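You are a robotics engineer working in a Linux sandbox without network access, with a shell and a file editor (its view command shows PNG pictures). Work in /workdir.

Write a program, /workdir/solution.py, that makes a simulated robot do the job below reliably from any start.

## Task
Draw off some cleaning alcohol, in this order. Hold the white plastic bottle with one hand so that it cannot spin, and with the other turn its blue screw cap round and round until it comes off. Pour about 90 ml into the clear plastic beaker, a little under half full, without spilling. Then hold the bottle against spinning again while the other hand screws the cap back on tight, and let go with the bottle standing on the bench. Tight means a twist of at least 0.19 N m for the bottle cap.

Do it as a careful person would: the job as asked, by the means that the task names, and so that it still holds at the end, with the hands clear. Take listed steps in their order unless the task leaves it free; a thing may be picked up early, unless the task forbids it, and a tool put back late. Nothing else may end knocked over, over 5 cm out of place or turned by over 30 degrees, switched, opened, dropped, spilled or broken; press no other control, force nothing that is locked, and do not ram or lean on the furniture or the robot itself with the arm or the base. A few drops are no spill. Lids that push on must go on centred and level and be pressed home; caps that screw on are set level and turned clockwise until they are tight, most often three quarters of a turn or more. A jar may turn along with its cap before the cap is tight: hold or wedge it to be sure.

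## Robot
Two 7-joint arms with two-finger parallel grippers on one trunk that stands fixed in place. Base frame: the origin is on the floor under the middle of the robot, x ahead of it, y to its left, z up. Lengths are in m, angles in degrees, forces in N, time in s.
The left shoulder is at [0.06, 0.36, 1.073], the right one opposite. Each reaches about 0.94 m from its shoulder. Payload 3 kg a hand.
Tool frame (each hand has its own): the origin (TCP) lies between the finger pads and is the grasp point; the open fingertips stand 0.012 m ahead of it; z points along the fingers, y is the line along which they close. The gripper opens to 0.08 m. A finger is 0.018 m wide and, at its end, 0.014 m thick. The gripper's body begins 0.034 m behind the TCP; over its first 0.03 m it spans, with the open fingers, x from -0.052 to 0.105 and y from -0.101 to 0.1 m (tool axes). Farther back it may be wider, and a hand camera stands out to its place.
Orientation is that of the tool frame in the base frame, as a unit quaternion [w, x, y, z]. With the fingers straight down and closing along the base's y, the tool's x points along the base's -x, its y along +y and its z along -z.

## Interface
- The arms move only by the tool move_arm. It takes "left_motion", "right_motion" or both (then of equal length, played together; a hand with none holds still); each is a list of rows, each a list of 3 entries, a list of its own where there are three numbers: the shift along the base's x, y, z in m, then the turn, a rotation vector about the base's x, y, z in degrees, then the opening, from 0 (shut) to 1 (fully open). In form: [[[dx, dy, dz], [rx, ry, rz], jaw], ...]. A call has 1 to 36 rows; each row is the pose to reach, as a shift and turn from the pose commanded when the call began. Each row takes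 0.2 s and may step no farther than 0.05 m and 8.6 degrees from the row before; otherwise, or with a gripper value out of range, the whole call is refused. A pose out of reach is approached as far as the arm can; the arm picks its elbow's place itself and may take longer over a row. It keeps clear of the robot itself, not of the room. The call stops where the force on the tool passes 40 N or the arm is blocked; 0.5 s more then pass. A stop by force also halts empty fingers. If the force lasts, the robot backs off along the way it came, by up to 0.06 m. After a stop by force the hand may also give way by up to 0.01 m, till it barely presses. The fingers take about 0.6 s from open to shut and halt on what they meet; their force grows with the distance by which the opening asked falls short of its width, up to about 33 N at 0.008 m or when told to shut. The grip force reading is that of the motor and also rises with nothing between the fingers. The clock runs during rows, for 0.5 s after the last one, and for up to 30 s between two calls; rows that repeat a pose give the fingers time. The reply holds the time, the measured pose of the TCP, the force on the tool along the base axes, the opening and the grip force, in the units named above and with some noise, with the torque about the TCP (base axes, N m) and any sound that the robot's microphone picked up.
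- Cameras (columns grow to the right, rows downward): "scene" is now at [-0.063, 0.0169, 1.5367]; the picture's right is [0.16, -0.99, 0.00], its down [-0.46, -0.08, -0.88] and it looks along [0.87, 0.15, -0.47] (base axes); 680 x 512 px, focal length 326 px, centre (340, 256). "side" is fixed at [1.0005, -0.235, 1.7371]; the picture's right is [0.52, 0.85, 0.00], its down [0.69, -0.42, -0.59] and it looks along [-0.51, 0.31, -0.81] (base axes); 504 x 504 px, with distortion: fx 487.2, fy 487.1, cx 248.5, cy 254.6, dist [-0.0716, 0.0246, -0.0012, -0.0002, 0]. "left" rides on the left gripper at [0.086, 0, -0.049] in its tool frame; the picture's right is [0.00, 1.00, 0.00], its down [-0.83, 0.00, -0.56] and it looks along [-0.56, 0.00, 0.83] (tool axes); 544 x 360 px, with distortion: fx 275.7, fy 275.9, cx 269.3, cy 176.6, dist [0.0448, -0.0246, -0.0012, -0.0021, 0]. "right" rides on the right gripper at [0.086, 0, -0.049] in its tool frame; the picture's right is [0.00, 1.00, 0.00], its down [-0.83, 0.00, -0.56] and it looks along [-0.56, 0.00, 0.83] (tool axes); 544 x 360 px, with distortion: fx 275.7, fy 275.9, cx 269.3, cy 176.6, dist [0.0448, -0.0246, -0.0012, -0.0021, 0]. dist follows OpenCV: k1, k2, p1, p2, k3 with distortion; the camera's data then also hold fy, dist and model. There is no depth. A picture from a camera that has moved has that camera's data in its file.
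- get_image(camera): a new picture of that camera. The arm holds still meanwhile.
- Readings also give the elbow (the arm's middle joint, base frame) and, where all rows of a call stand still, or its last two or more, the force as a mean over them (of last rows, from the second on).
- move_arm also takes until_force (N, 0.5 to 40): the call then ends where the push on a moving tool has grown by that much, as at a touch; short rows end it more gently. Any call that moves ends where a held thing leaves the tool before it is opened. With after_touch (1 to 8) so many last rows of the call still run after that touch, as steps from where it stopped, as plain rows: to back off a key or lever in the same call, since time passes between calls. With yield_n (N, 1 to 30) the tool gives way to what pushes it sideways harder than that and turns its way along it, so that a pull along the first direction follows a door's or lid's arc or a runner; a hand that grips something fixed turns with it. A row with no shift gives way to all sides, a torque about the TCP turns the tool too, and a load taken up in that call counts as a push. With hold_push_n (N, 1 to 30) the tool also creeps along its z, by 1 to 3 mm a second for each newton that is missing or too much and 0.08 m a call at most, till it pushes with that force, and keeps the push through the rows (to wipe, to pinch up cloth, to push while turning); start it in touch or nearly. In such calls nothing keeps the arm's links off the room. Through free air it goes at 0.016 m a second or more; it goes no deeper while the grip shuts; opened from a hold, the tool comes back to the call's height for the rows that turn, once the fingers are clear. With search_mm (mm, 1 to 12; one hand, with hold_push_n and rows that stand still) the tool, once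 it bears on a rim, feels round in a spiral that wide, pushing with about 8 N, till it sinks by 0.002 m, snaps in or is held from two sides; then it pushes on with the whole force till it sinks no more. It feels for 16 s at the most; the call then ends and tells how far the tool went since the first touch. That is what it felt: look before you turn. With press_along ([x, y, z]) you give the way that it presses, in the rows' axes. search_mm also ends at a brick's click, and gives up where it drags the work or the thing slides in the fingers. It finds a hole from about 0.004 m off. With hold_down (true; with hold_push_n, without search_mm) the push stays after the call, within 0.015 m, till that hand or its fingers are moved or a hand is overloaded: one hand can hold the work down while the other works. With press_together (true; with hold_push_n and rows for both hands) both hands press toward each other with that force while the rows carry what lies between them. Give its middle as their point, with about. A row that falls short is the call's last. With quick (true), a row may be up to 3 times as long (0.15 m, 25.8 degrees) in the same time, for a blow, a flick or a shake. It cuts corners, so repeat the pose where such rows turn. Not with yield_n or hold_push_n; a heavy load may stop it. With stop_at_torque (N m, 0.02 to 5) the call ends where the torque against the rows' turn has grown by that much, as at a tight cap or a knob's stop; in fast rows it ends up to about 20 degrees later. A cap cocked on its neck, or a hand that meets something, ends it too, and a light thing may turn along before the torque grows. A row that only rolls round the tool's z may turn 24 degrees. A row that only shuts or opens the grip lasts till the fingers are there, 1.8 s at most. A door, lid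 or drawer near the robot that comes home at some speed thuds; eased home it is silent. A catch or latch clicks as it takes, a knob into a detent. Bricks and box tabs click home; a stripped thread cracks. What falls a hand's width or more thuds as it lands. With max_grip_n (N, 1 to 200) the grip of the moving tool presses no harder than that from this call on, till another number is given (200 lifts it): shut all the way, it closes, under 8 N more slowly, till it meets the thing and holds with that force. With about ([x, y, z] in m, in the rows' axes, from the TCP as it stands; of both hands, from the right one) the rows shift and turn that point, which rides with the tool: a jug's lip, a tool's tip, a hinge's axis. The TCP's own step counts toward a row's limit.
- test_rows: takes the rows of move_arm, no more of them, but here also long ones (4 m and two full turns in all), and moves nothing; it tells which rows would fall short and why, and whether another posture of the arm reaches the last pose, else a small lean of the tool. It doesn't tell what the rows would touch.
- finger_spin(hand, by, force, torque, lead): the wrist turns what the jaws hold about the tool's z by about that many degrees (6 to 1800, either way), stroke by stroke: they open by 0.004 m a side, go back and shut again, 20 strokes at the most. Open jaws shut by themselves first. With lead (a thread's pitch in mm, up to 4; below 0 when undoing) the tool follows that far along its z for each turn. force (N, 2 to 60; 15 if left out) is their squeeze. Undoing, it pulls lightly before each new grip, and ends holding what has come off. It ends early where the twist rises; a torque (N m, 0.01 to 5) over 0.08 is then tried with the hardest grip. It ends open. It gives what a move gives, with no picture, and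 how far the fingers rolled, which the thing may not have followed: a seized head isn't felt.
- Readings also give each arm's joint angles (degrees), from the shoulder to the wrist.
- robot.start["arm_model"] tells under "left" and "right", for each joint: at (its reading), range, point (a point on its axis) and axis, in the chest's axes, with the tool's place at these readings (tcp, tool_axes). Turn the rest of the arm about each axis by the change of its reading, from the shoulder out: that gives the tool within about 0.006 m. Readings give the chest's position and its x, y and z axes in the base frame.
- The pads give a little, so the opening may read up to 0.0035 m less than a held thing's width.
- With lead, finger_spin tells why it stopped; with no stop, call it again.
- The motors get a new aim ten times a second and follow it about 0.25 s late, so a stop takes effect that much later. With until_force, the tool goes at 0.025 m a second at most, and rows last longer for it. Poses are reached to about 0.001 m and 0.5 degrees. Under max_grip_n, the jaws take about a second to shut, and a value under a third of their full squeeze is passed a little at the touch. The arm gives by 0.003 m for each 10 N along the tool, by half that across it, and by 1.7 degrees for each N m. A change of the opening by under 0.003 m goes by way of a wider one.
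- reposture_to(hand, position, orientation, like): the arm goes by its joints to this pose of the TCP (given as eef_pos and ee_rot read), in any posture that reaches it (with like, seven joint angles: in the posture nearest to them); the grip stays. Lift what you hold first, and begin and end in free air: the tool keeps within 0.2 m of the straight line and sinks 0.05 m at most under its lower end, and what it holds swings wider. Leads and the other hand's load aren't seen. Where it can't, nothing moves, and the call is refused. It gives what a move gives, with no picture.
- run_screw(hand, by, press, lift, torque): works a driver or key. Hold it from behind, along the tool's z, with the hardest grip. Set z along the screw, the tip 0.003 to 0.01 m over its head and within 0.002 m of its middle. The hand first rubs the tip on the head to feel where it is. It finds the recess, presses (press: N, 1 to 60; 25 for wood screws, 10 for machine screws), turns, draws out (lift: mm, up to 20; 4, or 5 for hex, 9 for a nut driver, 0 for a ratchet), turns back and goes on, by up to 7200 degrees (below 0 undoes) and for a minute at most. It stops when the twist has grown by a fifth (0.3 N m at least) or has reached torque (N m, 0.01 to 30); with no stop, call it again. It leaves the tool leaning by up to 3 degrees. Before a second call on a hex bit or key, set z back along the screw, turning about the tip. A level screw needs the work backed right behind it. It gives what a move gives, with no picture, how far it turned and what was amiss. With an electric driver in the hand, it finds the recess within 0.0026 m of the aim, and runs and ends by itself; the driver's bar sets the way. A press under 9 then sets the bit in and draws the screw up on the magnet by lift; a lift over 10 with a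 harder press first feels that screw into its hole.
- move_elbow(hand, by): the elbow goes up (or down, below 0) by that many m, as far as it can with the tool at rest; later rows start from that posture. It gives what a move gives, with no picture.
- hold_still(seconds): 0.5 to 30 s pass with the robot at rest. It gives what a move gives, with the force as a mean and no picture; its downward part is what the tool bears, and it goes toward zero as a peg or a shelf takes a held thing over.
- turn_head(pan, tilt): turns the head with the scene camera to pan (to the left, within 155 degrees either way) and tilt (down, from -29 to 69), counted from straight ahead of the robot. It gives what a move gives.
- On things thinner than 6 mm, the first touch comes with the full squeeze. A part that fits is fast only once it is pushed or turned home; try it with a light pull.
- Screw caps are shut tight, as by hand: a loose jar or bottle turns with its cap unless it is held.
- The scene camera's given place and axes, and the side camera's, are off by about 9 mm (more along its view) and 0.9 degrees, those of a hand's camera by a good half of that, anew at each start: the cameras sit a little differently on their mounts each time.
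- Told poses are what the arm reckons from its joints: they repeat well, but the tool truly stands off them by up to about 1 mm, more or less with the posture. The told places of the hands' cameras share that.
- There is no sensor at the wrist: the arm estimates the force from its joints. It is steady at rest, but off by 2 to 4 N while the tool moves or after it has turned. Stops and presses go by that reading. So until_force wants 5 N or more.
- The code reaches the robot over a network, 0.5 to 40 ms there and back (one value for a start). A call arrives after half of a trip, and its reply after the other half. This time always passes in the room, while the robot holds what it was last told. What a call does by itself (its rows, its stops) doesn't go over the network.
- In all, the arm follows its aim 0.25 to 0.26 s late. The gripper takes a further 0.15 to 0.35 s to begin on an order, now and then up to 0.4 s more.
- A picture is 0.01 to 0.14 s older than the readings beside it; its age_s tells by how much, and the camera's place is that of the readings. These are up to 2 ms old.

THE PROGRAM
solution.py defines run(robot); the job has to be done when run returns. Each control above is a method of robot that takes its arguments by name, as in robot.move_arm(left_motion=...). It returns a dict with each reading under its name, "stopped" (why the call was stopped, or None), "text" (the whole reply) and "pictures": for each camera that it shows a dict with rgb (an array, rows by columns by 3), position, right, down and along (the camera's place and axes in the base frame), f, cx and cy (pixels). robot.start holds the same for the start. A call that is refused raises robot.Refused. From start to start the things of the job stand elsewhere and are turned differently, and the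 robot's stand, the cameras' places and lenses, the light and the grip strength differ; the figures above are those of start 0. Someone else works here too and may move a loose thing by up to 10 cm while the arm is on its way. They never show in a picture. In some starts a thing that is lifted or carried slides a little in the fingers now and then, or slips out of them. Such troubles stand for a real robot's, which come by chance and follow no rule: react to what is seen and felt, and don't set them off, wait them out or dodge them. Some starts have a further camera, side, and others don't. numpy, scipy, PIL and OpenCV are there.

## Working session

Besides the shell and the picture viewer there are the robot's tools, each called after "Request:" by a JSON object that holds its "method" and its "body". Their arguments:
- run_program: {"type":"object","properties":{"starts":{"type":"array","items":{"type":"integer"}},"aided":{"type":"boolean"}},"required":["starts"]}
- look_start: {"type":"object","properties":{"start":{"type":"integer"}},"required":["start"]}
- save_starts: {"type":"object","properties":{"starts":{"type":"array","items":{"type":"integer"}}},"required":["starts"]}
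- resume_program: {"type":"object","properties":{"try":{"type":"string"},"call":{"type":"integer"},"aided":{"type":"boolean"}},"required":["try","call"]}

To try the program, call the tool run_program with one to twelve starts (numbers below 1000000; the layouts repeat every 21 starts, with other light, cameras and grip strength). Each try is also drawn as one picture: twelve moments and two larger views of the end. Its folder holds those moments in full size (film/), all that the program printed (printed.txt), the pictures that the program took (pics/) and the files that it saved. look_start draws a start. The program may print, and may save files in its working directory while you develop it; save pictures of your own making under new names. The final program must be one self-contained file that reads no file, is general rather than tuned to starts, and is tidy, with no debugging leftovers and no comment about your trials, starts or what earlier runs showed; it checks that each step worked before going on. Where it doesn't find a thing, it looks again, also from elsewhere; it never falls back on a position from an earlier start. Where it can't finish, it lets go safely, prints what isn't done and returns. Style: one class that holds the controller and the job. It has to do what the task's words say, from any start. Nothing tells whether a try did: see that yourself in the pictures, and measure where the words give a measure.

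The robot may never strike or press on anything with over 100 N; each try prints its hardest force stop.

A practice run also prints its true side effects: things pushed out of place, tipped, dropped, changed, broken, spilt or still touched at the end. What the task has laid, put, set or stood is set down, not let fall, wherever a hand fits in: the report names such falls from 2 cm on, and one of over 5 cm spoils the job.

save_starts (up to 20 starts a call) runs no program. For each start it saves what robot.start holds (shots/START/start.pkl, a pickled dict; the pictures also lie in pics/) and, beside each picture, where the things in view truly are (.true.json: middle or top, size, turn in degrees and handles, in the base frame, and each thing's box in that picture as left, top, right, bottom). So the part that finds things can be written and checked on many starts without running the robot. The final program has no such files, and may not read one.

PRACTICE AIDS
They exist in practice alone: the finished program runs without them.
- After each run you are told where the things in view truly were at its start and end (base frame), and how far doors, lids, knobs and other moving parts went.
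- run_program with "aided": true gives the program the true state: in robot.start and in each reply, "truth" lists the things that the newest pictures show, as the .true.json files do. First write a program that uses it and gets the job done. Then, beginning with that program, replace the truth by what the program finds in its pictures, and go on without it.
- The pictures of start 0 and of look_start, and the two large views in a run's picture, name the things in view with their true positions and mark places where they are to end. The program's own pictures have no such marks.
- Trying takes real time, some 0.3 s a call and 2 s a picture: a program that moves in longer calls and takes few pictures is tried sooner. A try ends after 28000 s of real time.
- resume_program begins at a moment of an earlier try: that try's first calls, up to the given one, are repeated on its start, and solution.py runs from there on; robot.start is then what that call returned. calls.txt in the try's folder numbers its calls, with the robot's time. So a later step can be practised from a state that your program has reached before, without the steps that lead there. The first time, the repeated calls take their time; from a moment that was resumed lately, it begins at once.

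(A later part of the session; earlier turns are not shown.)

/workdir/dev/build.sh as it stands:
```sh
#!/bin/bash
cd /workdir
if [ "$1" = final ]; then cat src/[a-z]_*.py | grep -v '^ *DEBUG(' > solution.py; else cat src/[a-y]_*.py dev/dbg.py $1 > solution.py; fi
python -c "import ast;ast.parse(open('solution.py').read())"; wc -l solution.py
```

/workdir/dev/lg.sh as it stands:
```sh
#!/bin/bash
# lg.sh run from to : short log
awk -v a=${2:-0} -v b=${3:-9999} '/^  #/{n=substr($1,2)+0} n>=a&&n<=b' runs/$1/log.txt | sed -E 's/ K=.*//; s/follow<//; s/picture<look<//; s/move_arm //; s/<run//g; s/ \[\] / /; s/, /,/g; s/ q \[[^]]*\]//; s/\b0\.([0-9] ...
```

Request:
{"method": "run_program", "body": {"starts": [110,137,145,146,147,148,149,150,151,152,153,154]}}

```text
start 110: the program ran to its end; ended at 493 s after 235 calls; force stops 0; side effects: none; picture: runs/029_start110/film.png
truly, at the start (base frame, m): isopropanol bottle middle [0.834, 0.127, 0.976], turned -130.0 degrees; plastic beaker middle [0.661, 0.078, 0.942], turned -33.0 degrees; parts scale tare button middle [0.712, -0.305, 0.921], slid to -0.0 (shut 0.0, open 0.002); parts scale middle [0.798, -0.25, 0.911], turned -90.0 degrees; bottle cap middle [0.834, 0.127, 1.045], turned -130.0 degrees
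truly, at the end (base frame, m): isopropanol bottle middle [0.676, 0.199, 0.976], turned -126.0 degrees; plastic beaker middle [0.661, 0.078, 0.942], turned -33.0 degrees; bottle cap middle [0.676, 0.199, 1.046], turned 44.0 degrees; parts scale tare button middle [0.712, -0.305, 0.921], slid to -0.0 (shut 0.0, open 0.002)
truly, parts that move: parts scale tare button slides from 0 (shut) to 2 (open) mm: -0 at the start, -0 to -0 on the way, -0 at the end; left rework bench drawer slides from 0 (shut) to 415 (open) mm: 0 at the start, 0 to 0 on the way, 0 at the end
Done: about 92 ml are in the beaker and the cap is tight.

start 137: the program ran to its end; ended at 589 s after 305 calls; force stops 0; side effects: none; picture: runs/029_start137/film.png
truly, at the start (base frame, m): isopropanol bottle middle [0.859, -0.056, 0.976], turned 147.0 degrees; plastic beaker middle [0.734, 0.038, 0.942], turned 136.0 degrees; parts scale tare button middle [0.662, -0.255, 0.921], slid to -0.0 (shut 0.0, open 0.002); parts scale middle [0.748, -0.2, 0.911], turned -90.0 degrees
truly, at the end (base frame, m): isopropanol bottle middle [0.625, -0.025, 0.976], turned 146.0 degrees; plastic beaker middle [0.734, 0.038, 0.942], turned 136.0 degrees; parts scale tare button middle [0.662, -0.255, 0.921], slid to -0.0 (shut 0.0, open 0.002)
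truly, parts that move: parts scale tare button slides from 0 (shut) to 2 (open) mm: -0 at the start, -0 to -0 on the way, -0 at the end; left rework bench drawer slides from 0 (shut) to 415 (open) mm: 0 at the start, 0 to 0 on the way, 0 at the end; right rework bench drawer slides from 0 (shut) to 415 (open) mm: 0 at the start, 0 to 0 on the way, 0 at the end
Setback: the bottle has slid in the fingers
Setback: the bottle has slid in the fingers
Done: about 94 ml are in the beaker and the cap is tight.

start 145: the program ran to its end; ended at 448 s after 214 calls; force stops 0; side effects: none; picture: runs/029_start145/film.png
truly, at the start (base frame, m): isopropanol bottle middle [0.724, 0.234, 0.976], turned 9.0 degrees; plastic beaker middle [0.682, 0.055, 0.942], turned -77.0 degrees; bottle cap middle [0.724, 0.234, 1.045], turned 9.0 degrees; parts scale tare button middle [0.712, -0.255, 0.921], slid to -0.0 (shut 0.0, open 0.002)
truly, at the end (base frame, m): isopropanol bottle middle [0.727, 0.228, 0.976], turned -3.0 degrees; plastic beaker middle [0.682, 0.055, 0.942], turned -77.0 degrees; bottle cap middle [0.727, 0.228, 1.046], turned -176.0 degrees
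truly, parts that move: parts scale tare button slides from 0 (shut) to 2 (open) mm: -0 at the start, -0 to -0 on the way, -0 at the end; left rework bench drawer slides from 0 (shut) to 415 (open) mm: 0 at the start, 0 to 0 on the way, 0 at the end
Done: about 90 ml are in the beaker and the cap is tight.

start 146: the program ran to its end; ended at 448 s after 214 calls; force stops 0; side effects: none; picture: runs/029_start146/film.png
truly, at the start (base frame, m): isopropanol bottle middle [0.707, 0.057, 0.976], turned -180.0 degrees; plastic beaker middle [0.828, -0.001, 0.942], turned -85.0 degrees; parts scale tare button middle [0.662, -0.255, 0.921], slid to -0.0 (shut 0.0, open 0.002); parts scale middle [0.748, -0.2, 0.911], turned -90.0 degrees; bottle cap middle [0.707, 0.057, 1.045], turned -180.0 degrees; brass spacer middle [0.771, -0.4, 0.906], turned 15.0 degrees; brass spacer middle [0.737, -0.465, 0.906], turned 62.0 degrees; brass spacer middle [0.822, -0.432, 0.906], turned 109.0 degrees
truly, at the end (base frame, m): isopropanol bottle middle [0.701, 0.054, 0.976], turned 176.0 degrees; plastic beaker middle [0.828, -0.001, 0.942], turned -85.0 degrees; parts scale tare button middle [0.662, -0.255, 0.921], slid to -0.0 (shut 0.0, open 0.002)
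truly, parts that move: parts scale tare button slides from 0 (shut) to 2 (open) mm: -0 at the start, -0 to -0 on the way, -0 at the end; left rework bench drawer slides from 0 (shut) to 415 (open) mm: 0 at the start, 0 to 0 on the way, 0 at the end
Done: about 94 ml are in the beaker and the cap is tight.

start 147: the program ran to its end; ended at 571 s after 285 calls; force stops 0; side effects: none; picture: runs/029_start147/film.png
truly, at the start (base frame, m): isopropanol bottle middle [0.61, 0.19, 0.976], turned 91.0 degrees; plastic beaker middle [0.827, -0.106, 0.942], turned -100.0 degrees; bottle cap middle [0.61, 0.19, 1.045], turned 91.0 degrees
truly, at the end (base frame, m): isopropanol bottle middle [0.612, 0.188, 0.976], turned 92.0 degrees; plastic beaker middle [0.827, -0.106, 0.942], turned -100.0 degrees; bottle cap middle [0.612, 0.188, 1.046], turned -103.0 degrees; parts scale tare button middle [0.662, -0.305, 0.921], slid to -0.0 (shut 0.0, open 0.002)
truly, parts that move: left rework bench drawer slides from 0 (shut) to 415 (open) mm: 0 at the start, 0 to 0 on the way, 0 at the end; parts scale tare button slides from 0 (shut) to 2 (open) mm: -0 at the start, -0 to -0 on the way, -0 at the end; right rework bench drawer slides from 0 (shut) to 415 (open) mm: 0 at the start, 0 to 0 on the way, 0 at the end
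Setback: the bottle has slid in the fingers
Done: about 94 ml are in the beaker and the cap is tight.

start 148: the program ran to its end; ended at 463 s after 232 calls; force stops 0; side effects: none; picture: runs/029_start148/film.png
truly, at the start (base frame, m): isopropanol bottle middle [0.637, 0.166, 0.976], turned 14.0 degrees; plastic beaker middle [0.913, -0.151, 0.942], turned 69.0 degrees; bottle cap middle [0.637, 0.166, 1.045], turned 14.0 degrees; parts scale tare button middle [0.662, -0.255, 0.921], slid to -0.0 (shut 0.0, open 0.002); parts scale middle [0.748, -0.2, 0.911], turned -90.0 degrees; safety goggles middle [0.948, 0.4, 0.939], turned -70.0 degrees
truly, at the end (base frame, m): isopropanol bottle middle [0.648, 0.167, 0.976], turned 5.0 degrees; plastic beaker middle [0.913, -0.151, 0.942], turned 69.0 degrees; bottle cap middle [0.648, 0.167, 1.046], turned 161.0 degrees; parts scale tare button middle [0.662, -0.255, 0.921], slid to -0.0 (shut 0.0, open 0.002)
truly, parts that move: parts scale tare button slides from 0 (shut) to 2 (open) mm: -0 at the start, -0 to -0 on the way, -0 at the end; left rework bench drawer slides from 0 (shut) to 415 (open) mm: 0 at the start, 0 to 0 on the way, 0 at the end; right rework bench drawer slides from 0 (shut) to 415 (open) mm: 0 at the start, 0 to 0 on the way, 0 at the end
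Done: about 92 ml are in the beaker and the cap is tight.

start 149: the program ran to its end; ended at 448 s after 220 calls; force stops 0; side effects: none; picture: runs/029_start149/film.png
truly, at the start (base frame, m): isopropanol bottle middle [0.73, 0.112, 0.976], turned 101.0 degrees; plastic beaker middle [0.879, -0.091, 0.942], turned 96.0 degrees; bottle cap middle [0.73, 0.112, 1.045], turned 101.0 degrees; parts scale tare button middle [0.662, -0.355, 0.921], slid to -0.0 (shut 0.0, open 0.002); parts scale middle [0.748, -0.3, 0.911], turned -90.0 degrees
truly, at the end (base frame, m): isopropanol bottle middle [0.73, 0.115, 0.976], turned 103.0 degrees; plastic beaker middle [0.879, -0.091, 0.942], turned 96.0 degrees; parts scale tare button middle [0.662, -0.355, 0.921], slid to -0.0 (shut 0.0, open 0.002)
truly, parts that move: parts scale tare button slides from 0 (shut) to 2 (open) mm: -0 at the start, -0 to -0 on the way, -0 at the end; left rework bench drawer slides from 0 (shut) to 415 (open) mm: 0 at the start, 0 to 0 on the way, 0 at the end
Done: about 90 ml are in the beaker and the cap is tight.

start 150: the program ran to its end; ended at 491 s after 258 calls; force stops 0; side effects: none; picture: runs/029_start150/film.png
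truly, at the start (base frame, m): isopropanol bottle middle [0.799, 0.237, 0.976], turned -3.0 degrees; plastic beaker middle [0.909, -0.097, 0.942], turned 120.0 degrees; bottle cap middle [0.799, 0.237, 1.045], turned -3.0 degrees
truly, at the end (base frame, m): isopropanol bottle middle [0.723, 0.18, 0.976], turned 5.0 degrees; plastic beaker middle [0.909, -0.097, 0.942], turned 120.0 degrees; bottle cap middle [0.723, 0.18, 1.046], turned 95.0 degrees; parts scale tare button middle [0.712, -0.305, 0.921], slid to -0.0 (shut 0.0, open 0.002)
truly, parts that move: left rework bench drawer slides from 0 (shut) to 415 (open) mm: 0 at the start, 0 to 0 on the way, 0 at the end; parts scale tare button slides from 0 (shut) to 2 (open) mm: -0 at the start, -0 to -0 on the way, -0 at the end; right rework bench drawer slides from 0 (shut) to 415 (open) mm: 0 at the start, 0 to 0 on the way, 0 at the end
Done: about 93 ml are in the beaker and the cap is tight.

start 151: the program ran to its end; ended at 535 s after 267 calls; force stops 0; side effects: none; picture: runs/029_start151/film.png
truly, at the start (base frame, m): isopropanol bottle middle [0.764, 0.064, 0.976], turned -169.0 degrees; plastic beaker middle [0.957, 0.177, 0.942], turned 97.0 degrees; parts scale tare button middle [0.712, -0.255, 0.921], slid to -0.0 (shut 0.0, open 0.002); bottle cap middle [0.764, 0.064, 1.045], turned -169.0 degrees; parts scale middle [0.798, -0.2, 0.911], turned -90.0 degrees; brass spacer middle [0.821, -0.4, 0.906], turned 15.0 degrees
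truly, at the end (base frame, m): isopropanol bottle middle [0.68, -0.025, 0.976], turned -167.0 degrees; plastic beaker middle [0.957, 0.177, 0.942], turned 97.0 degrees
truly, parts that move: parts scale tare button slides from 0 (shut) to 2 (open) mm: -0 at the start, -0 to -0 on the way, -0 at the end; left rework bench drawer slides from 0 (shut) to 415 (open) mm: 0 at the start, 0 to 0 on the way, 0 at the end; right rework bench drawer slides from 0 (shut) to 415 (open) mm: 0 at the start, 0 to 0 on the way, 0 at the end
Done: about 92 ml are in the beaker and the cap is tight.

start 152: the program ran to its end; ended at 493 s after 238 calls; force stops 0; side effects: none; picture: runs/029_start152/film.png
truly, at the start (base frame, m): isopropanol bottle middle [0.834, 0.127, 0.976], turned -130.0 degrees; plastic beaker middle [0.661, 0.078, 0.942], turned -33.0 degrees; bottle cap middle [0.834, 0.127, 1.045], turned -130.0 degrees; parts scale tare button middle [0.712, -0.305, 0.921], slid to -0.0 (shut 0.0, open 0.002)
truly, at the end (base frame, m): isopropanol bottle middle [0.677, 0.2, 0.976], turned -126.0 degrees; plastic beaker middle [0.661, 0.078, 0.942], turned -33.0 degrees; bottle cap middle [0.677, 0.2, 1.046], turned 49.0 degrees; parts scale tare button middle [0.712, -0.305, 0.921], slid to -0.0 (shut 0.0, open 0.002)
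truly, parts that move: parts scale tare button slides from 0 (shut) to 2 (open) mm: -0 at the start, -0 to -0 on the way, -0 at the end; left rework bench drawer slides from 0 (shut) to 415 (open) mm: 0 at the start, 0 to 0 on the way, 0 at the end
Done: about 88 ml are in the beaker and the cap is tight.

start 153: the program ran to its end; ended at 426 s after 212 calls; force stops 0; side effects: none; picture: runs/029_start153/film.png
truly, at the start (base frame, m): isopropanol bottle middle [0.669, 0.125, 0.976], turned 94.0 degrees; plastic beaker middle [0.765, 0.079, 0.942], turned -109.0 degrees; bottle cap middle [0.669, 0.125, 1.045], turned 94.0 degrees
truly, at the end (base frame, m): isopropanol bottle middle [0.671, 0.127, 0.976], turned 97.0 degrees; plastic beaker middle [0.765, 0.079, 0.942], turned -109.0 degrees; bottle cap middle [0.671, 0.127, 1.046], turned -87.0 degrees; parts scale tare button middle [0.712, -0.355, 0.921], slid to -0.0 (shut 0.0, open 0.002)
truly, parts that move: left rework bench drawer slides from 0 (shut) to 415 (open) mm: 0 at the start, 0 to 0 on the way, 0 at the end; parts scale tare button slides from 0 (shut) to 2 (open) mm: -0 at the start, -0 to -0 on the way, -0 at the end
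Done: about 89 ml are in the beaker and the cap is tight.

start 154: the program ran to its end; ended at 593 s after 298 calls; force stops 0; side effects: none; picture: runs/029_start154/film.png
truly, at the start (base frame, m): isopropanol bottle middle [0.793, -0.026, 0.976], turned -122.0 degrees; plastic beaker middle [0.639, -0.139, 0.942], turned -97.0 degrees; parts scale tare button middle [0.712, -0.355, 0.921], slid to -0.0 (shut 0.0, open 0.002); parts scale middle [0.798, -0.3, 0.911], turned -90.0 degrees; bottle cap middle [0.793, -0.026, 1.045], turned -122.0 degrees
truly, at the end (base frame, m): isopropanol bottle middle [0.678, 0.021, 0.976], turned -104.0 degrees; plastic beaker middle [0.639, -0.139, 0.942], turned -97.0 degrees; parts scale tare button middle [0.712, -0.355, 0.921], slid to -0.0 (shut 0.0, open 0.002)
truly, parts that move: parts scale tare button slides from 0 (shut) to 2 (open) mm: -0 at the start, -0 to -0 on the way, -0 at the end; left rework bench drawer slides from 0 (shut) to 415 (open) mm: 0 at the start, 0 to 0 on the way, 0 at the end
Setback: the beaker is no longer seen where it was
Done: about 92 ml are in the beaker and the cap is tight.
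```

```bash
cd /workdir && ls && ls runs | tail -5 && ls runs/029 && cat dev/build.sh && cat dev/lg.sh && wc -l src/*.py
```

```text
dev
pics
runs
shots
solution.py
src
start0
029_start150
029_start151
029_start152
029_start153
029_start154ls: cannot access 'runs/029': No such file or directory
```

```bash
cd /workdir && cat src/a_head.py src/b_geom.py src/c_vision.py
```

```text
"""Draw off 90 ml of cleaning alcohol: uncap the bottle, pour into the beaker, cap it again."""
from contextlib import suppress
from itertools import combinations, product
from types import SimpleNamespace

import cv2
import numpy as np
from scipy import ndimage, optimize
from scipy.spatial.transform import Rotation

SIDE = {"left": 1, "right": -1}
OTHER = {"left": "right", "right": "left"}
UP = np.array([0.0, 0.0, 1.0])
AREA = ((0.42, 1.16), (-0.56, 0.56))  # x and y ranges of the bench that the arms can work on
USUAL_BENCH = 0.9  # height assumed until it is measured
CELL = 0.005  # mesh of the bench map
FLAT, TALL = 0.024, 0.10  # heights allowed for the other things on the bench
CAMERA = np.array([0.086, 0.0, -0.049])  # place of a hand's camera in its tool frame
CAMERA_LEAN = 34.2  # degrees between its view and the fingers

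# The things are solids of revolution. Each part is a convex profile of (radius, height)
# pairs, with the colour measure in which it stands out; with "log", any change of colour counts.
BODY = ("white", [(0, 0), (0.025, 0), (0.029, 0.005), (0.029, 0.099), (0.0275, 0.105), (0.0135, 0.1265)])
RING = ("blue", [(0, 0.129), (0.0157, 0.129), (0.016, 0.1297), (0.0158, 0.1306)])
CAP = ("blue", [(0, 0), (0.016, 0), (0.016, 0.015), (0.015, 0.016), (0, 0.016)])
CAP_SEAT = 0.1347  # height of the shut cap's lower edge
CAP_ON = ("blue", [(r, h + CAP_SEAT) for r, h in CAP[1]])
BEAKER = ("haze", [(0, 0), (0.030, 0), (0.031, 0.080), (0, 0.080)])
# What a hand's camera sees of the thing that it holds, against any background.
NECK = ("log", [(0, 0.131), (0.0133, 0.131), (0.0133, 0.1465)])
RING_TIPS = ("blue", [(0.0157, 0.129), (0.016, 0.1297), (0.0159, 0.1306), (0.015, 0.131)])
CAP_TOP = ("log", [(0, 0.1502), (0.0155, 0.1502), (0.0155, 0.1503), (0, 0.1503)])
HELD_BOTTLE = (("log", BODY[1]), RING, RING_TIPS)
HELD_CAP = (("log", CAP_ON[1]), CAP_ON, CAP_TOP)
BOTTLE_HEIGHT, RING_HEIGHT = 0.148, 0.130
BEAKER_BORE, BEAKER_FLOOR, ML_PER_METRE = 0.029, 0.0132, 2790
THINGS = {"bottle": SimpleNamespace(part=BODY, radius=0.029, height=0.152, least_score=0.2),
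          "beaker": SimpleNamespace(part=BEAKER, radius=0.033, height=0.081, least_score=0.2),
          "cap": SimpleNamespace(part=CAP, radius=0.017, height=0.017, least_score=0.2)}
THREAD_PITCH_MM = 3.0
WANTED_ML = 90.0
ML_PER_DEGREE = 9.7  # what leaves the bottle as it is tilted further
TIGHT_NM = 0.30

HOLD_HEIGHT = 0.062  # of the grip on the bottle; keeps that hand's camera under the turning hand
CAP_GRIP = 0.0135  # of the TCP over the cap's lower edge
CAP_LIE = np.array([0, 0, CAP_GRIP + CAP_SEAT - RING_HEIGHT, -np.pi / 2])  # of a bottle thought under the held cap
POUR_HEIGHT = 0.121  # of the TCP over the bench while pouring
SIGHT_HEIGHT = 0.21  # of the TCP over the bench for sighting the cap or the neck
CAP_CARRY = 0.178  # of the TCP over the bench with the loose cap
TIP_HEIGHT = 0.018  # of the TCP over the bench for tipping a fallen cap over
REACH_FROM_ABOVE = 0.735  # from a shoulder along the bench, with the fingers straight down
FREE_HEIGHT = 0.28  # over the bench, from where an arm may change its posture
LIFTS = (0.018, 0.042, 0.105)  # heights at which the bottle may be carried
STAND_OFF = 0.085  # of the TCP from the bottle before it goes in

# Balls (x, y, z, radius in the tool frame) that stand for the gripper's body, its camera and the last link.
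HAND_BALLS = np.array(
    [(0, y, -0.060, 0.026) for y in (-0.075, -0.045, -0.015, 0.015, 0.045, 0.075)]
    + [(0, y, -0.082, 0.030) for y in (-0.072, -0.035, 0.035, 0.072)]
    + [(0, y, -0.050, 0.016) for y in (-0.087, 0.087)]
    + [(0, y, -0.128, 0.030) for y in (-0.06, 0.06)]
    + [(0.093, 0, -0.060, 0.025), (0.052, 0, -0.070, 0.016), (-0.030, 0, -0.080, 0.024)]
    + [(0, 0, z, 0.048) for z in (-0.125, -0.165, -0.205, -0.245)])
# Postures (degrees) from which poses are solved: hand from above, and from the side with either wrist.
FROM_ABOVE = np.radians([[0, 0, 0, 107, 0, 72, -45]])
FROM_SIDE = np.radians([[-swivel, 10, swivel, 120, 120 * way, 60, 30 * way] for way in (1, -1) for swivel in (-45, 0, 45)])
# Poses of the left hand for looking over the bench (x, y, z, bearing, pitch, roll); the right one mirrors them.
SURVEY = [(0.52, 0.22, 1.22, -15, 88, -180), (0.62, 0.16, 1.21, -25, 80, -140), (0.72, 0.21, 1.20, -5, 75, -80),
          (0.80, 0.28, 1.20, 0, 48, -20), (0.74, 0.15, 1.20, -15, 50, 0)]
SURVEY_SHIFTS = np.array([(0, 0, 0), (-0.04, 0.04, 0.03), (-0.03, -0.04, 0.05)])  # for looking again from elsewhere
PARK = (0.42, 0.40, 1.25, 0, 90, -150)
HOPELESS = 1000.0  # cost of a move that cannot be made
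ATTEMPTS = 20


# ---------------------------------------------------------------- geometry

def unit(v):
    return v / np.maximum(np.linalg.norm(v, axis=-1, keepdims=True), 1e-9)


def aim(bearing, pitch, roll=0.0):
    """Tool axes with the fingers at this bearing and pitch (down); at roll 0 the camera is on top."""
    angles = np.stack(np.broadcast_arrays(bearing, 90.0 + np.asarray(pitch), 180.0 + np.asarray(roll)), -1)
    return Rotation.from_euler("ZYZ", angles, degrees=True).as_matrix()


def turn_between(start, end):
    """Rotation vector (radians, base axes) that takes one set of axes to another."""
    return Rotation.from_matrix(end @ np.swapaxes(start, -1, -2)).as_rotvec()


def lattice(*axes):
    return np.stack(np.meshgrid(*axes, indexing="ij"), -1)


def choices(*axes):
    """All combinations of these values, one a row; an axis may itself consist of rows."""
    return np.array([np.hstack(row) for row in product(*axes)], float)


def bearing_of(way):
    return np.degrees(np.arctan2(way[..., 1], way[..., 0]))


def heading(bearing):
    return aim(bearing, 0.0)[..., 2]


def at_height(position, z):
    return position * [1, 1, 0] + np.asarray(z)[..., None] * UP


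def apart(a, b):
    """Distance along the bench."""
    return np.linalg.norm((a - b)[..., :2], axis=-1)


def mirrored(hand, pose):
    """The pose of either hand for (x, y, z, bearing, pitch, roll) of the left one."""
    x, y, z, bearing, pitch, roll = pose
    return np.array([x, SIDE[hand] * y, z]), aim(SIDE[hand] * bearing, pitch, SIDE[hand] * roll)


# ---------------------------------------------------------------- pictures

def project(view, points):
    """Pixel columns and rows of points in the base frame; far outside for those out of sight."""
    local = ((points - view.position) @ view.axes.T).astype(np.float32)
    depth = np.maximum(local[..., 2], 1e-3)
    x, y = local[..., 0] / depth, local[..., 1] / depth
    r2 = x * x + y * y
    k1, k2, p1, p2 = view.dist[:4].tolist()
    gain = 1 + r2 * (k1 + r2 * k2)
    (fx, _, cx), (_, fy, cy), _ = view.lens.tolist()
    u = fx * (x * gain + 2 * p1 * x * y + p2 * (r2 + 2 * x * x)) + cx
    v = fy * (y * gain + 2 * p2 * x * y + p1 * (r2 + 2 * y * y)) + cy
    return np.where(r2 < 2.0, u, -99), np.where(r2 < 2.0, v, -99)


def pick(image, u, v):
    """The image's values at these columns and rows, NaN outside of it."""
    maps = [np.pad(m.ravel(), (0, -m.size % 1024)).reshape(-1, 1024).astype(np.float32) for m in (u, v)]
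    values = cv2.remap(image, *maps, cv2.INTER_LINEAR, borderValue=np.nan)
    return values.reshape(maps[0].size, -1)[:u.size].reshape(u.shape + image.shape[2:])


def sample(view, image, points):
    return pick(image, *project(view, points))


def blur(image, sigma):
    return cv2.GaussianBlur(image, (0, 0), sigma)


def make_view(hand, picture):
    lens = np.array([[picture["f"], 0, picture["cx"]], [0, picture.get("fy", picture["f"]), picture["cy"]], [0, 0, 1]])
    told = np.array(picture["position"]), np.array([picture["right"], picture["down"], picture["along"]])
    return SimpleNamespace(hand=hand, lens=lens, dist=np.array(picture.get("dist", np.zeros(5))), told=told,
                           position=told[0], axes=told[1], log=np.log(blur(picture["rgb"].astype(np.float32), 0.7) + 6))


def remount(view, mount):
    """Corrects the camera's told place by a shift and a turn in its own axes."""
    position, axes = view.told
    view.position = position + mount[:3] @ axes
    view.axes = Rotation.from_rotvec(mount[3:]).as_matrix() @ axes


def mat_colour(views):
    """The logarithms of the mat's red, green and blue as one camera renders them."""
    middle = choices(np.arange(0.65, 0.96, 0.01), np.arange(-0.3, 0.31, 0.01), [USUAL_BENCH])
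    logs = np.array([np.concatenate([sample(view, view.log[..., k].copy(), middle) for view in views]) for k in range(3)])
    return (np.nanmedian(logs - logs[1], 1) + np.nanmedian(logs[1])).astype(np.float32)


def add_colours(view, mat):
    """Colour measures that are 0 on the bench's mat and about 1 on grey, blue and white things."""
    red, green, blue = np.moveaxis(view.log - mat, -1, 0)
    view.grey = np.clip((red - blue) / 0.45, -1.5, 1.5)
    view.blue = np.clip((blue - green) / 0.45, -0.4, 1.0)
    view.haze = np.clip(view.grey / 0.6, -0.3, 1.0)
    view.light = (red + green) / 2
    view.white = np.clip(view.grey, 0, 1) / 2 + np.clip(view.light, -0.3, 1.0) / 2
    view.mat = (np.abs(blur(view.grey, 1.0)) < 0.27) & (np.abs(blur(view.blue, 1.0)) < 0.25)


def mat_texture(view, plane):
    """The mat's fine mottling as seen from straight above, and where it was seen."""
    seen = cv2.erode(view.mat.astype(np.float32), np.ones((7, 7)))
    seen = np.nan_to_num(sample(view, seen, plane))
    light = np.nan_to_num(sample(view, view.light, plane)) * seen
    fine, coarse = (blur(light, s) / (blur(seen, s) + 1e-4) for s in (1.2, 4.0))
    return np.clip(fine - coarse, -0.02, 0.02) * seen, seen


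def match_patches(first, second, reach):
    """Pairs of cells at which two top views of the mat show the same patch."""
    (a, seen_a), (b, seen_b), half = first, second, 20
    shared = cv2.blur(seen_a * seen_b, (2 * half + 1, 2 * half + 1))
    edge = half + reach
    for i, j in product(range(edge, a.shape[0] - edge, 25), range(edge, a.shape[1] - edge, 25)):
        if shared[i, j] < 0.85:
            continue
        fit = cv2.matchTemplate(b[i - edge:i + edge + 1, j - edge:j + edge + 1],
                                a[i - half:i + half + 1, j - half:j + half + 1], cv2.TM_CCOEFF_NORMED)
        k, m = np.unravel_index(fit.argmax(), fit.shape)
        if fit[k, m] > 0.5 and 0 < min(k, m) and max(k, m) < 2 * reach:
            dk, dm = ((t[0] - t[2]) / (2 * (t[0] - 2 * t[1] + t[2]) - 1e-9) for t in (fit[k - 1:k + 2, m], fit[k, m - 1:m + 2]))
            yield (i, j), (i + k + dk - reach, j + m + dm - reach)


def rough_bench_height(views):
    """The height of the plane on which the views agree best about where the mat is."""
    heights = np.arange(0.70, 1.05, 0.01)
    planes = lattice(np.arange(*AREA[0], 0.015), np.arange(*AREA[1], 0.015), heights)
    mats = [sample(view, view.mat.astype(np.float32), planes) for view in views]
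    both = sum(np.nansum(a * b, (0, 1)) for a, b in combinations(mats, 2))
    either = sum(np.nansum(a + b - a * b, (0, 1)) for a, b in combinations(mats, 2))
    return heights[np.argmax(both / (either + 1))]


def calibrate(views):
    """Both hand cameras' mounts and the bench's height, from patches of the mat seen in two views."""
    cell, corner = 0.002, np.array([AREA[0][0], AREA[1][0]])
    unknown = np.r_[np.zeros(12), rough_bench_height(views)]
    spread = np.tile([0.01, 0.01, 0.015, 0.015, 0.015, 0.015], 2)

    def adopt(x):
        for view in views:
            remount(view, x[:6] if view.hand == "left" else x[6:12])

    def ray(view, cells):
        points = np.c_[corner + cell * cells, np.full(len(cells), unknown[12])]
        return (points - view.position) @ view.axes.T

    def land(view, rays, height):
        way = rays @ view.axes
        return view.position[:2] + way[:, :2] * (height - view.position[2]) / way[:, 2:]

    def misfit(x):
        adopt(x)
        gaps = [land(a, ray_a, x[12]) - land(b, ray_b, x[12]) for a, ray_a, b, ray_b in pairs]
        return np.r_[np.concatenate(gaps).ravel() / 0.001, x[:12] / spread]

    for reach in (24, 6):
        plane = lattice(np.arange(*AREA[0], cell), np.arange(*AREA[1], cell), [unknown[12]])[:, :, 0]
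        tops = [mat_texture(view, plane) for view in views]
        pairs = []
        for (a, top_a), (b, top_b) in combinations(zip(views, tops), 2):
            cells = np.array(list(match_patches(top_a, top_b, reach)))
            if len(cells):
                pairs.append((a, ray(a, cells[:, 0]), b, ray(b, cells[:, 1])))
        if len(pairs) < len(views):
            raise RuntimeError("too little of the bench is seen")
        for loss in ("soft_l1", "cauchy"):
            fit = optimize.least_squares(misfit, unknown, loss=loss, x_scale=0.01)
            unknown = fit.x
        adopt(unknown)
        DEBUG("calibrate", len(pairs), len(fit.fun) // 2, np.median(np.abs(fit.fun)).round(2), (unknown * 1000).round(1))
    return {"left": unknown[:6], "right": unknown[6:12]}, unknown[12]
```

```bash
cd /workdir && cat dev/build.sh dev/lg.sh; wc -l src/*.py; cat src/d_fit.py src/e_arm.py
```

```text
#!/bin/bash
cd /workdir
if [ "$1" = final ]; then cat src/[a-z]_*.py | grep -v '^ *DEBUG(' > solution.py; else cat src/[a-y]_*.py dev/dbg.py $1 > solution.py; fi
python -c "import ast;ast.parse(open('solution.py').read())"; wc -l solution.py
#!/bin/bash
# lg.sh run from to : short log
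awk -v a=${2:-0} -v b=${3:-9999} '/^  #/{n=substr($1,2)+0} n>=a&&n<=b' runs/$1/log.txt | sed -E 's/ K=.*//; s/follow<//; s/picture<look<//; s/move_arm //; s/<run//g; s/ \[\] / /; s/, /,/g; s/ q \[[^]]*\]//; s/\b0\.([0-9])/.\1/g' | cut -c1-${4:-230}
   74 src/a_head.py
   49 src/b_geom.py
  139 src/c_vision.py
  200 src/d_fit.py
  115 src/e_arm.py
  837 src/f_job.py
    4 src/z_run.py
 1418 total


def cover(view, point_sets):
    """Mask of the pixels that the convex hulls of these sets of points cover."""
    mask = np.zeros(view.log.shape[:2], np.uint8)
    for points in point_sets:
        pixels = np.c_[project(view, points)]
        pixels = pixels[pixels[:, 0] != -99]
        if len(pixels) > 2:
            cv2.fillConvexPoly(mask, cv2.convexHull(np.rint(pixels).astype(np.int32)), 1)
    return mask > 0


def finger_mask(view, position, axes, width):
    """Pixels in which a hand's camera sees its own fingers."""
    box = lattice([-0.011, 0.011], [0.0, 1.0], np.linspace(-0.04, 0.012, 8)).reshape(-1, 3)
    box[:, 1] = width / 2 - 0.002 + box[:, 1] * (0.022 - 0.3 * box[:, 2])
    return cover(view, [position + (box * [1, side, 1]) @ axes.T for side in (-1, 1)])


def shell(part, foot, grown=0.0):
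    """Points on the surface of an upright part."""
    around = np.radians(np.arange(0, 360, 20))
    middle = part[1][-1][1] / 2 + part[1][0][1] / 2
    return foot + np.concatenate([np.c_[(r + grown) * np.cos(around), (r + grown) * np.sin(around),
                                        np.full(around.size, h + grown * np.sign(h - middle))] for r, h in part[1]])


def without(view, parts, foot):
    """The view with the pixels of an upright thing hidden."""
    mask = cover(view, [shell(part, foot, 0.004) for part in parts])
    return SimpleNamespace(**{**vars(view), "hidden": view.hidden | mask})


def outline(eye, profile, feet, axes, steps):
    """The right and left halves of a profile's outline seen from eye, for each foot and axis."""
    r, h = np.array(profile).T
    height = np.sum((eye - feet) * axes, -1, keepdims=True)
    toward = eye - feet - height * axes
    distance = np.linalg.norm(toward, axis=-1, keepdims=True) + 1e-9
    slope = np.diff(r) / (np.diff(h) + 1e-7)
    grazing = np.arccos(np.clip((r[:-1] + slope * (height - h[:-1])) / distance, -1, 1))
    knots = 2 * len(slope)
    along = np.arange(steps * (r[0] == 0), steps * (knots - 1 - (r[-1] == 0)) + 1) / steps
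    mix = np.maximum(1 - np.abs(np.arange(knots)[:, None] - along), 0)
    angle = (np.repeat(grazing, 2, -1) @ mix)[..., None]
    r, h = ((np.repeat(x, 2)[1:-1] @ mix)[:, None] for x in (r, h))
    front = (toward / distance)[:, None]
    middle = feet[:, None] + h * axes[:, None] + r * np.cos(angle) * front
    wing = r * np.sin(angle) * np.cross(axes[:, None], front)
    return np.stack([middle + wing, (middle - wing)[:, ::-1]], 1)


def outline_score(views, parts, feet, axes, grain):
    """How clearly the views show the parts' outlines at each pose, to within about grain metres."""
    axes = np.broadcast_to(axes, feet.shape)
    scores = []
    for colour, profile in parts:
        total, seen = np.zeros(len(feet)), np.zeros(len(feet))
        for view in views:
            distance = np.linalg.norm(np.median(feet, 0) + axes[0] * profile[-1][1] - view.position)
            gap = float(np.clip(grain * view.lens[0, 0] / distance, 1.5, 12))
            image = blur(getattr(view, colour), gap / 2)
            image[view.hidden] = np.nan
            u, v = project(view, outline(view.position, profile, feet, axes, 3 if len(feet) > 1500 else 8))
            du, dv = np.diff(u), np.diff(v)
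            length = np.hypot(du, dv) + 1e-6
            u, v = u[..., 1:] - du / 2, v[..., 1:] - dv / 2
            inner, outer = (pick(image, u + k * dv / length, v - k * du / length) for k in (gap, -gap))
            step = np.clip(inner - outer, -0.2, 0.8) if image.ndim == 2 else 1 - 0.3 / (0.3 + np.linalg.norm(inner - outer, axis=-1))
            length = np.where(length < 150, length, 0)
            weight = length / (length.sum((1, 2), keepdims=True) + 1e-6) * np.isfinite(step)
            total += np.nansum(weight * step, (1, 2))
            seen += weight.sum((1, 2))
        scores.append(total / np.maximum(seen, 0.5 * min(len(views), 6)))
    return np.mean(scores, 0)


def climb(score, guesses, steps, grain):
    """Refines the best few distinct guesses on ever finer lattices. Gives the winner and its score."""
    offsets = choices(*[[0, -step, step] if step else [0] for step in steps])
    guesses, found = guesses[np.argsort(-score(guesses, grain))], []
    while len(guesses) and len(found) < 5:
        found.append(guesses[0])
        guesses = guesses[np.any(np.abs(guesses - guesses[0]) > 2.5 * np.array(steps), 1)]
    found, shrink = np.array(found), 1.0
    while grain * shrink > 0.0001:
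        shrink *= 0.86
        near = found[:, None] + offsets * shrink
        fits = score(near.reshape(-1, len(steps)), grain * shrink).reshape(len(found), -1)
        found = near[np.arange(len(found)), fits.argmax(1)]
    best = max(found, key=lambda one: score(one[None], grain / 4)[0])
    return best, float(score(best[None], 0.002)[0])


def find(views, parts, centre, radius, free_height=False):
    """The foot of the upright thing made of these parts within radius of centre, and how well it fits."""
    grain = float(np.clip(radius / 14, 0.002, 0.008))
    span = np.arange(-radius, radius + 1e-6, grain)
    feet = centre + lattice(span, span, span[::2] if free_height else [0.0]).reshape(-1, 3)
    if len(feet) > 2500:
        colour, profile = parts[-1]
        core = [sample(view, getattr(view, colour), feet + UP * (profile[0][1] + profile[-1][1]) / 2) for view in views]
        core = np.nansum(core, 0) / (np.isfinite(core).sum(0) + 1)
        feet = feet[core >= min(core.max(), 0.2)]
    return climb(lambda x, g: outline_score(views, parts, x, UP, g), feet, [grain, grain, grain * free_height], grain)


def held_lie(view, parts, expected, guesses):
    """The lie of the parts in the hand that took this view, and how well it fits. It leans only if the guesses do."""
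    def score(lies, grain):
        return outline_score([view], parts, *stance(view.tool, lies), grain)

    steps = np.array([0.003, 0.001, 0.003, min(0.06, np.ptp(guesses[:, 3]))])
    lies = np.array([climb(score, lie[None], steps / 2, 0.0015)[0] for lie in (expected, climb(score, guesses, steps, 0.003)[0])])
    fits = score(lies, 0.0008)
    best = int(fits[1] > fits[0] + 0.06)
    return lies[best], fits[best]


def cap_rise(views, foot, grain):
    """How far above its seat the cap is on a standing bottle, and how clearly it shows there."""
    rises = np.arange(-0.002, 0.015, 0.0002)
    scores = outline_score(views, (CAP_ON,), foot + rises[:, None] * UP, UP, grain)
    return rises[scores.argmax()], scores.max()


def hollowness(views, centre, way):
    """Above 0 if the cap's end that faces this way shows a bright rim round a darker hollow; 0 if it isn't seen."""
    across = Rotation.from_rotvec(np.outer(np.radians(np.arange(0, 360, 10)), way)).apply(heading(bearing_of(way) + 90))
    end, signs = centre + 0.008 * way, []
    for view in views:
        rim, inside = (sample(view, np.where(view.hidden, np.nan, view.log[..., 2]), end + r * across) for r in (0.0147, 0.01))
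        if unit(view.position - end) @ way > 0.4 and np.isfinite(rim - inside).mean() > 0.7:
            signs.append(np.nanmedian(rim - inside) - 0.08)
    return sum(signs)


def cap_attitude(views, foot, expected):
    """The foot of a loose cap that lies about here, on an end or on its side, and the way its open end faces."""
    def on_side(lies, grain):
        ways = heading(lies[:, 2])
        return outline_score(views, (CAP,), at_height(lies, foot[2] + 0.016) - 0.008 * ways, ways, grain)

    near = np.arange(-0.015, 0.0151, 0.003)
    lie, side_fit = climb(on_side, choices(foot[0] + near, foot[1] + near, np.arange(0, 180, 15)), [0.003, 0.003, 15], 0.003)
    flat, flat_fit = find(views, (CAP,), foot, 0.02)
    DEBUG("attitude", flat, flat_fit, lie, side_fit)
    if max(flat_fit, side_fit) < 0.37:
        raise RuntimeError("the cap isn't seen lying on the bench")
    foot, axis, half = (flat, UP, 0.008) if flat_fit > side_fit else (at_height(lie, foot[2]), heading(lie[2]), 0.016)
    DEBUG("hollow", [hollowness(views, foot + half * UP, way) for way in (axis, -axis)])
    return foot, max((-axis, axis), key=lambda way: hollowness(views, foot + half * UP, way) + 0.05 * way @ expected)


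def map_cell(points):
    """Indices of points in the bench map; those beyond it get its border."""
    return tuple(np.rint((np.clip(points[..., k], low, high - CELL) - low) / CELL).astype(int)
                 for k, (low, high) in enumerate(AREA))


def map_bench(views, bench):
    """Which cells belong to the bench's top, and the height to allow for what lies on each."""
    planes = lattice(*(np.arange(low, high - 1e-6, CELL) for low, high in AREA), bench + np.array([0, 0.008, 0.02]))
    shown = np.array([sample(view, np.where(view.hidden, np.nan, view.mat).astype(np.float32), planes) for view in views])
    seen, as_mat = np.isfinite(shown).sum(0), np.nansum(shown, 0)
    labels, _ = ndimage.label(ndimage.binary_opening((as_mat > 0.3 * seen)[..., 0], iterations=3))
    mat_cells = np.argwhere(labels == 1 + np.argmax(np.bincount(labels.ravel(), minlength=2)[1:]))
    hull = cv2.convexHull(mat_cells[:, ::-1].astype(np.int32))
    top = cv2.fillConvexPoly(np.zeros(labels.shape, np.uint8), hull, 1) > 0
    inside = ndimage.binary_erosion(top, iterations=5)
    taken = inside & ((as_mat < 0.25 * seen) & (seen > 1)).any(-1)
    # The views agree about the mat round a flat thing, while a tall one hides another part of it in each.
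    hides_mat = (seen - as_mat > 0.9)[..., 1]
    labels, count = ndimage.label(ndimage.binary_dilation(taken, iterations=2))
    around = inside & ~ndimage.binary_dilation(taken, iterations=3)
    heights = np.zeros(top.shape)
    for label in range(1, count + 1):
        thing = taken & (labels == label)
        belt = around & ndimage.binary_dilation(thing, iterations=6)
        DEBUG("thing", np.argwhere(thing).mean(0) * CELL + [AREA[0][0], AREA[1][0]], thing.sum(), round(hides_mat[belt].mean(), 2))
        heights[thing] = TALL if hides_mat[belt].sum() > 0.06 * belt.sum() and thing.sum() > 60 else FLAT
    heights[~top & (np.arange(len(top))[:, None] > mat_cells[:, 0].mean())] = TALL
    return top, heights


def liquid_ml(view, foot):
    """What the beaker holds, by the liquid's edge on its near wall: a dark line over a brighter band."""
    toward = view.position - foot
    heights, around = np.arange(0.008, 0.072, 0.00025), np.arctan2(toward[1], toward[0]) + np.radians(np.arange(-46, 47, 2))
    wall = foot + heights[:, None, None] * UP + BEAKER_BORE * np.c_[np.cos(around), np.sin(around), 0 * around]
    light = np.nan_to_num(sample(view, view.light, wall))
    gap = int(round(2.5 * np.linalg.norm(toward) / view.lens[0, 0] / 0.00025))
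    below, line, above = light[:-2 * gap], light[gap:-gap], light[2 * gap:]
    strength = np.percentile(ndimage.uniform_filter1d(0.7 * below + 0.3 * above - line, 7, axis=1), 35, axis=1)
    amounts = ML_PER_METRE * (heights[gap:-gap] - BEAKER_FLOOR)
    # The beaker's floor and rim make such lines too, so more is asked of those near them.
    clearness = strength - np.interp(amounts, [5, 6, 25, 115, 130], [1, 0.016, 0.02, 0.02, 0.035])
    DEBUG("level", heights[gap + clearness.argmax()], strength[clearness.argmax()], round(amounts[clearness.argmax()] * (clearness.max() > 0)))
    return amounts[clearness.argmax()] if clearness.max() > 0 else 0.0


# ---------------------------------------------------------------- arms

def make_arm(start, hand):
    model = start["arm_model"][hand]
    chest, frame = np.array(start["chest position"]), np.array(start["chest axes"])
    return SimpleNamespace(side=SIDE[hand], zero=np.radians(model["at"]), limits=np.radians(model["range"]).T,
                           points=chest + model["point"] @ frame, hinges=unit(model["axis"] @ frame),
                           tcp=chest + model["tcp"] @ frame,
                           axes=Rotation.from_matrix((model["tool_axes"] @ frame).T).as_matrix())


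def forward(arm, postures):
    """TCP, tool axes, joint places and joint axes for each posture."""
    turn, shift = np.tile(np.eye(3), (len(postures), 1, 1)), np.zeros((len(postures), 3))
    points, hinges = [], []
    for point, hinge, angle in zip(arm.points, arm.hinges, (postures - arm.zero).T[..., None, None]):
        points.append(turn @ point + shift)
        hinges.append(turn @ hinge)
        skew = np.cross(np.eye(3), hinge)
        turn = turn @ (np.eye(3) + np.sin(angle) * skew + (1 - np.cos(angle)) * (skew @ skew))
        shift = points[-1] - turn @ point
    return turn @ arm.tcp + shift, turn @ arm.axes, np.stack(points, 1), np.stack(hinges, 1)


def solve(arm, postures, position, axes, rounds):
    """Postures near the given ones that reach the poses, by damped least squares."""
    for _ in range(rounds):
        tcp, now, points, hinges = forward(arm, postures)
        error = np.concatenate([position - tcp, 0.15 * np.cross(now, axes, axis=-2).sum(-1)], 1)
        rates = np.concatenate([np.cross(hinges, tcp[:, None] - points), 0.3 * hinges], 2)
        step = (rates @ np.linalg.solve(rates.swapaxes(1, 2) @ rates + 1e-4 * np.eye(6), error[..., None]))[..., 0]
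        postures = np.clip(postures + step / np.maximum(1, np.abs(step).max(1, keepdims=True) / 0.35), *arm.limits)
    return postures


def seeded(arm, seeds, position, axes):
    """Postures like the seeds, swung toward the poses, that reach them."""
    postures = np.array(np.broadcast_to(seeds, (len(position), 7)))
    postures[:, 0] -= arm.side * np.radians(bearing_of(position - arm.points[0]))
    return solve(arm, postures, position, axes, 25)


def arm_balls(arm, postures, tool_balls):
    """Centres and radii of balls that cover the forearm, the wrist and the hand."""
    tcp, axes, points, hinges = forward(arm, postures)
    elbow, wrist, lobe = points[:, 3], points[:, 5], -arm.side * hinges[:, 5]
    back = hinges[:, 4] * np.sign(np.sum(hinges[:, 4] * (elbow - wrist), 1, keepdims=True))
    links = [(wrist, 0.055), ((wrist + tcp - 0.207 * axes[..., 2]) / 2, 0.052), (wrist + 0.075 * lobe, 0.055),
             (wrist + 0.07 * lobe + 0.09 * back, 0.05), (wrist + 0.04 * lobe + 0.17 * back, 0.06),
             (wrist + 0.26 * back, 0.065), (elbow, 0.10)]
    centres = np.concatenate([tcp[:, None] + tool_balls[:, :3] @ axes.swapaxes(1, 2), np.stack([c for c, _ in links], 1)], 1)
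    return centres, np.r_[tool_balls[:, 3], [r for _, r in links]]


def gripper_balls(width, bottle_grip=None):
    """Balls for a gripper opened so wide, and for the bottle if it is gripped that far over its foot."""
    balls = [(0, side * (width / 2 + out), z, r) for side in (-1, 1) for out, z, r in ((0.008, 0, 0.011), (0.012, -0.02, 0.015))]
    if bottle_grip is not None:
        balls += [(h - bottle_grip, 0, 0, r) for h, r in ((0.029, 0.029), (0.055, 0.029), (0.08, 0.029), (0.098, 0.029), (0.134, 0.016))]
        balls += [(0.01 - bottle_grip, 0.019 * np.cos(a), 0.019 * np.sin(a), 0.01) for a in np.arange(6) * np.pi / 3]
    return np.concatenate([balls, HAND_BALLS])


def gap_between(centres, radii, other_centres, other_radii):
    """The least gap between each set of balls and one other set."""
    return np.min([(np.linalg.norm(centres - centre, axis=-1) - radii).min(1) - radius
                   for centre, radius in zip(other_centres, other_radii)], 0)


def between(start, end, share):
    """The pose that share of the way from one pose to another."""
    turn = Rotation.from_rotvec(turn_between(start[1], end[1]) * share).as_matrix()
    return start[0] + (end[0] - start[0]) * share, turn @ start[1]


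def strides(start, end, metres, degrees):
    """How many steps of at most this size lead from one pose to another."""
    far = np.linalg.norm(end[0] - start[0], axis=-1).max() / metres
    turn = np.degrees(np.linalg.norm(turn_between(start[1], end[1]), axis=-1).max()) / degrees
    return max(1, int(np.ceil(max(far, turn))))


def shortfall(value, least, ample):
    """Cost of a margin: none where it is ample, 1 at the least that will do, and prohibitive under that."""
    return np.clip((ample - value) / (ample - least), 0, 3) ** 2 + HOPELESS * (value < least)


def on_bottle(lie, height):
    """The point of a held bottle's axis at this height, from its lie: the ring's place in the tool frame and its lean."""
    lean = lie[..., 3]
    return lie[..., :3] + (height - RING_HEIGHT) * np.stack([np.cos(lean), 0 * lean, np.sin(lean)], -1)


def upright_lie(grip_height):
    return np.array([RING_HEIGHT - grip_height, 0, 0, 0])


def stance(pose, lie):
    """Foot and axis, in the base frame, of a bottle with this lie in a hand at this pose."""
    foot = on_bottle(lie, 0.0)
    return pose[0] + foot @ pose[1].T, (on_bottle(lie, 1.0) - foot) @ pose[1].T


def cheapest(plans, what):
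    if not plans:
        raise RuntimeError(f"found no way to {what}")
    return min(plans, key=lambda plan: plan.cost)


def feasible(cost, **columns):
    """The plans that can be carried out, cheapest first, from arrays with one entry for each."""
    return [SimpleNamespace(cost=cost[k], **{name: column[k] for name, column in columns.items()})
            for k in np.argsort(cost) if cost[k] < HOPELESS]
```

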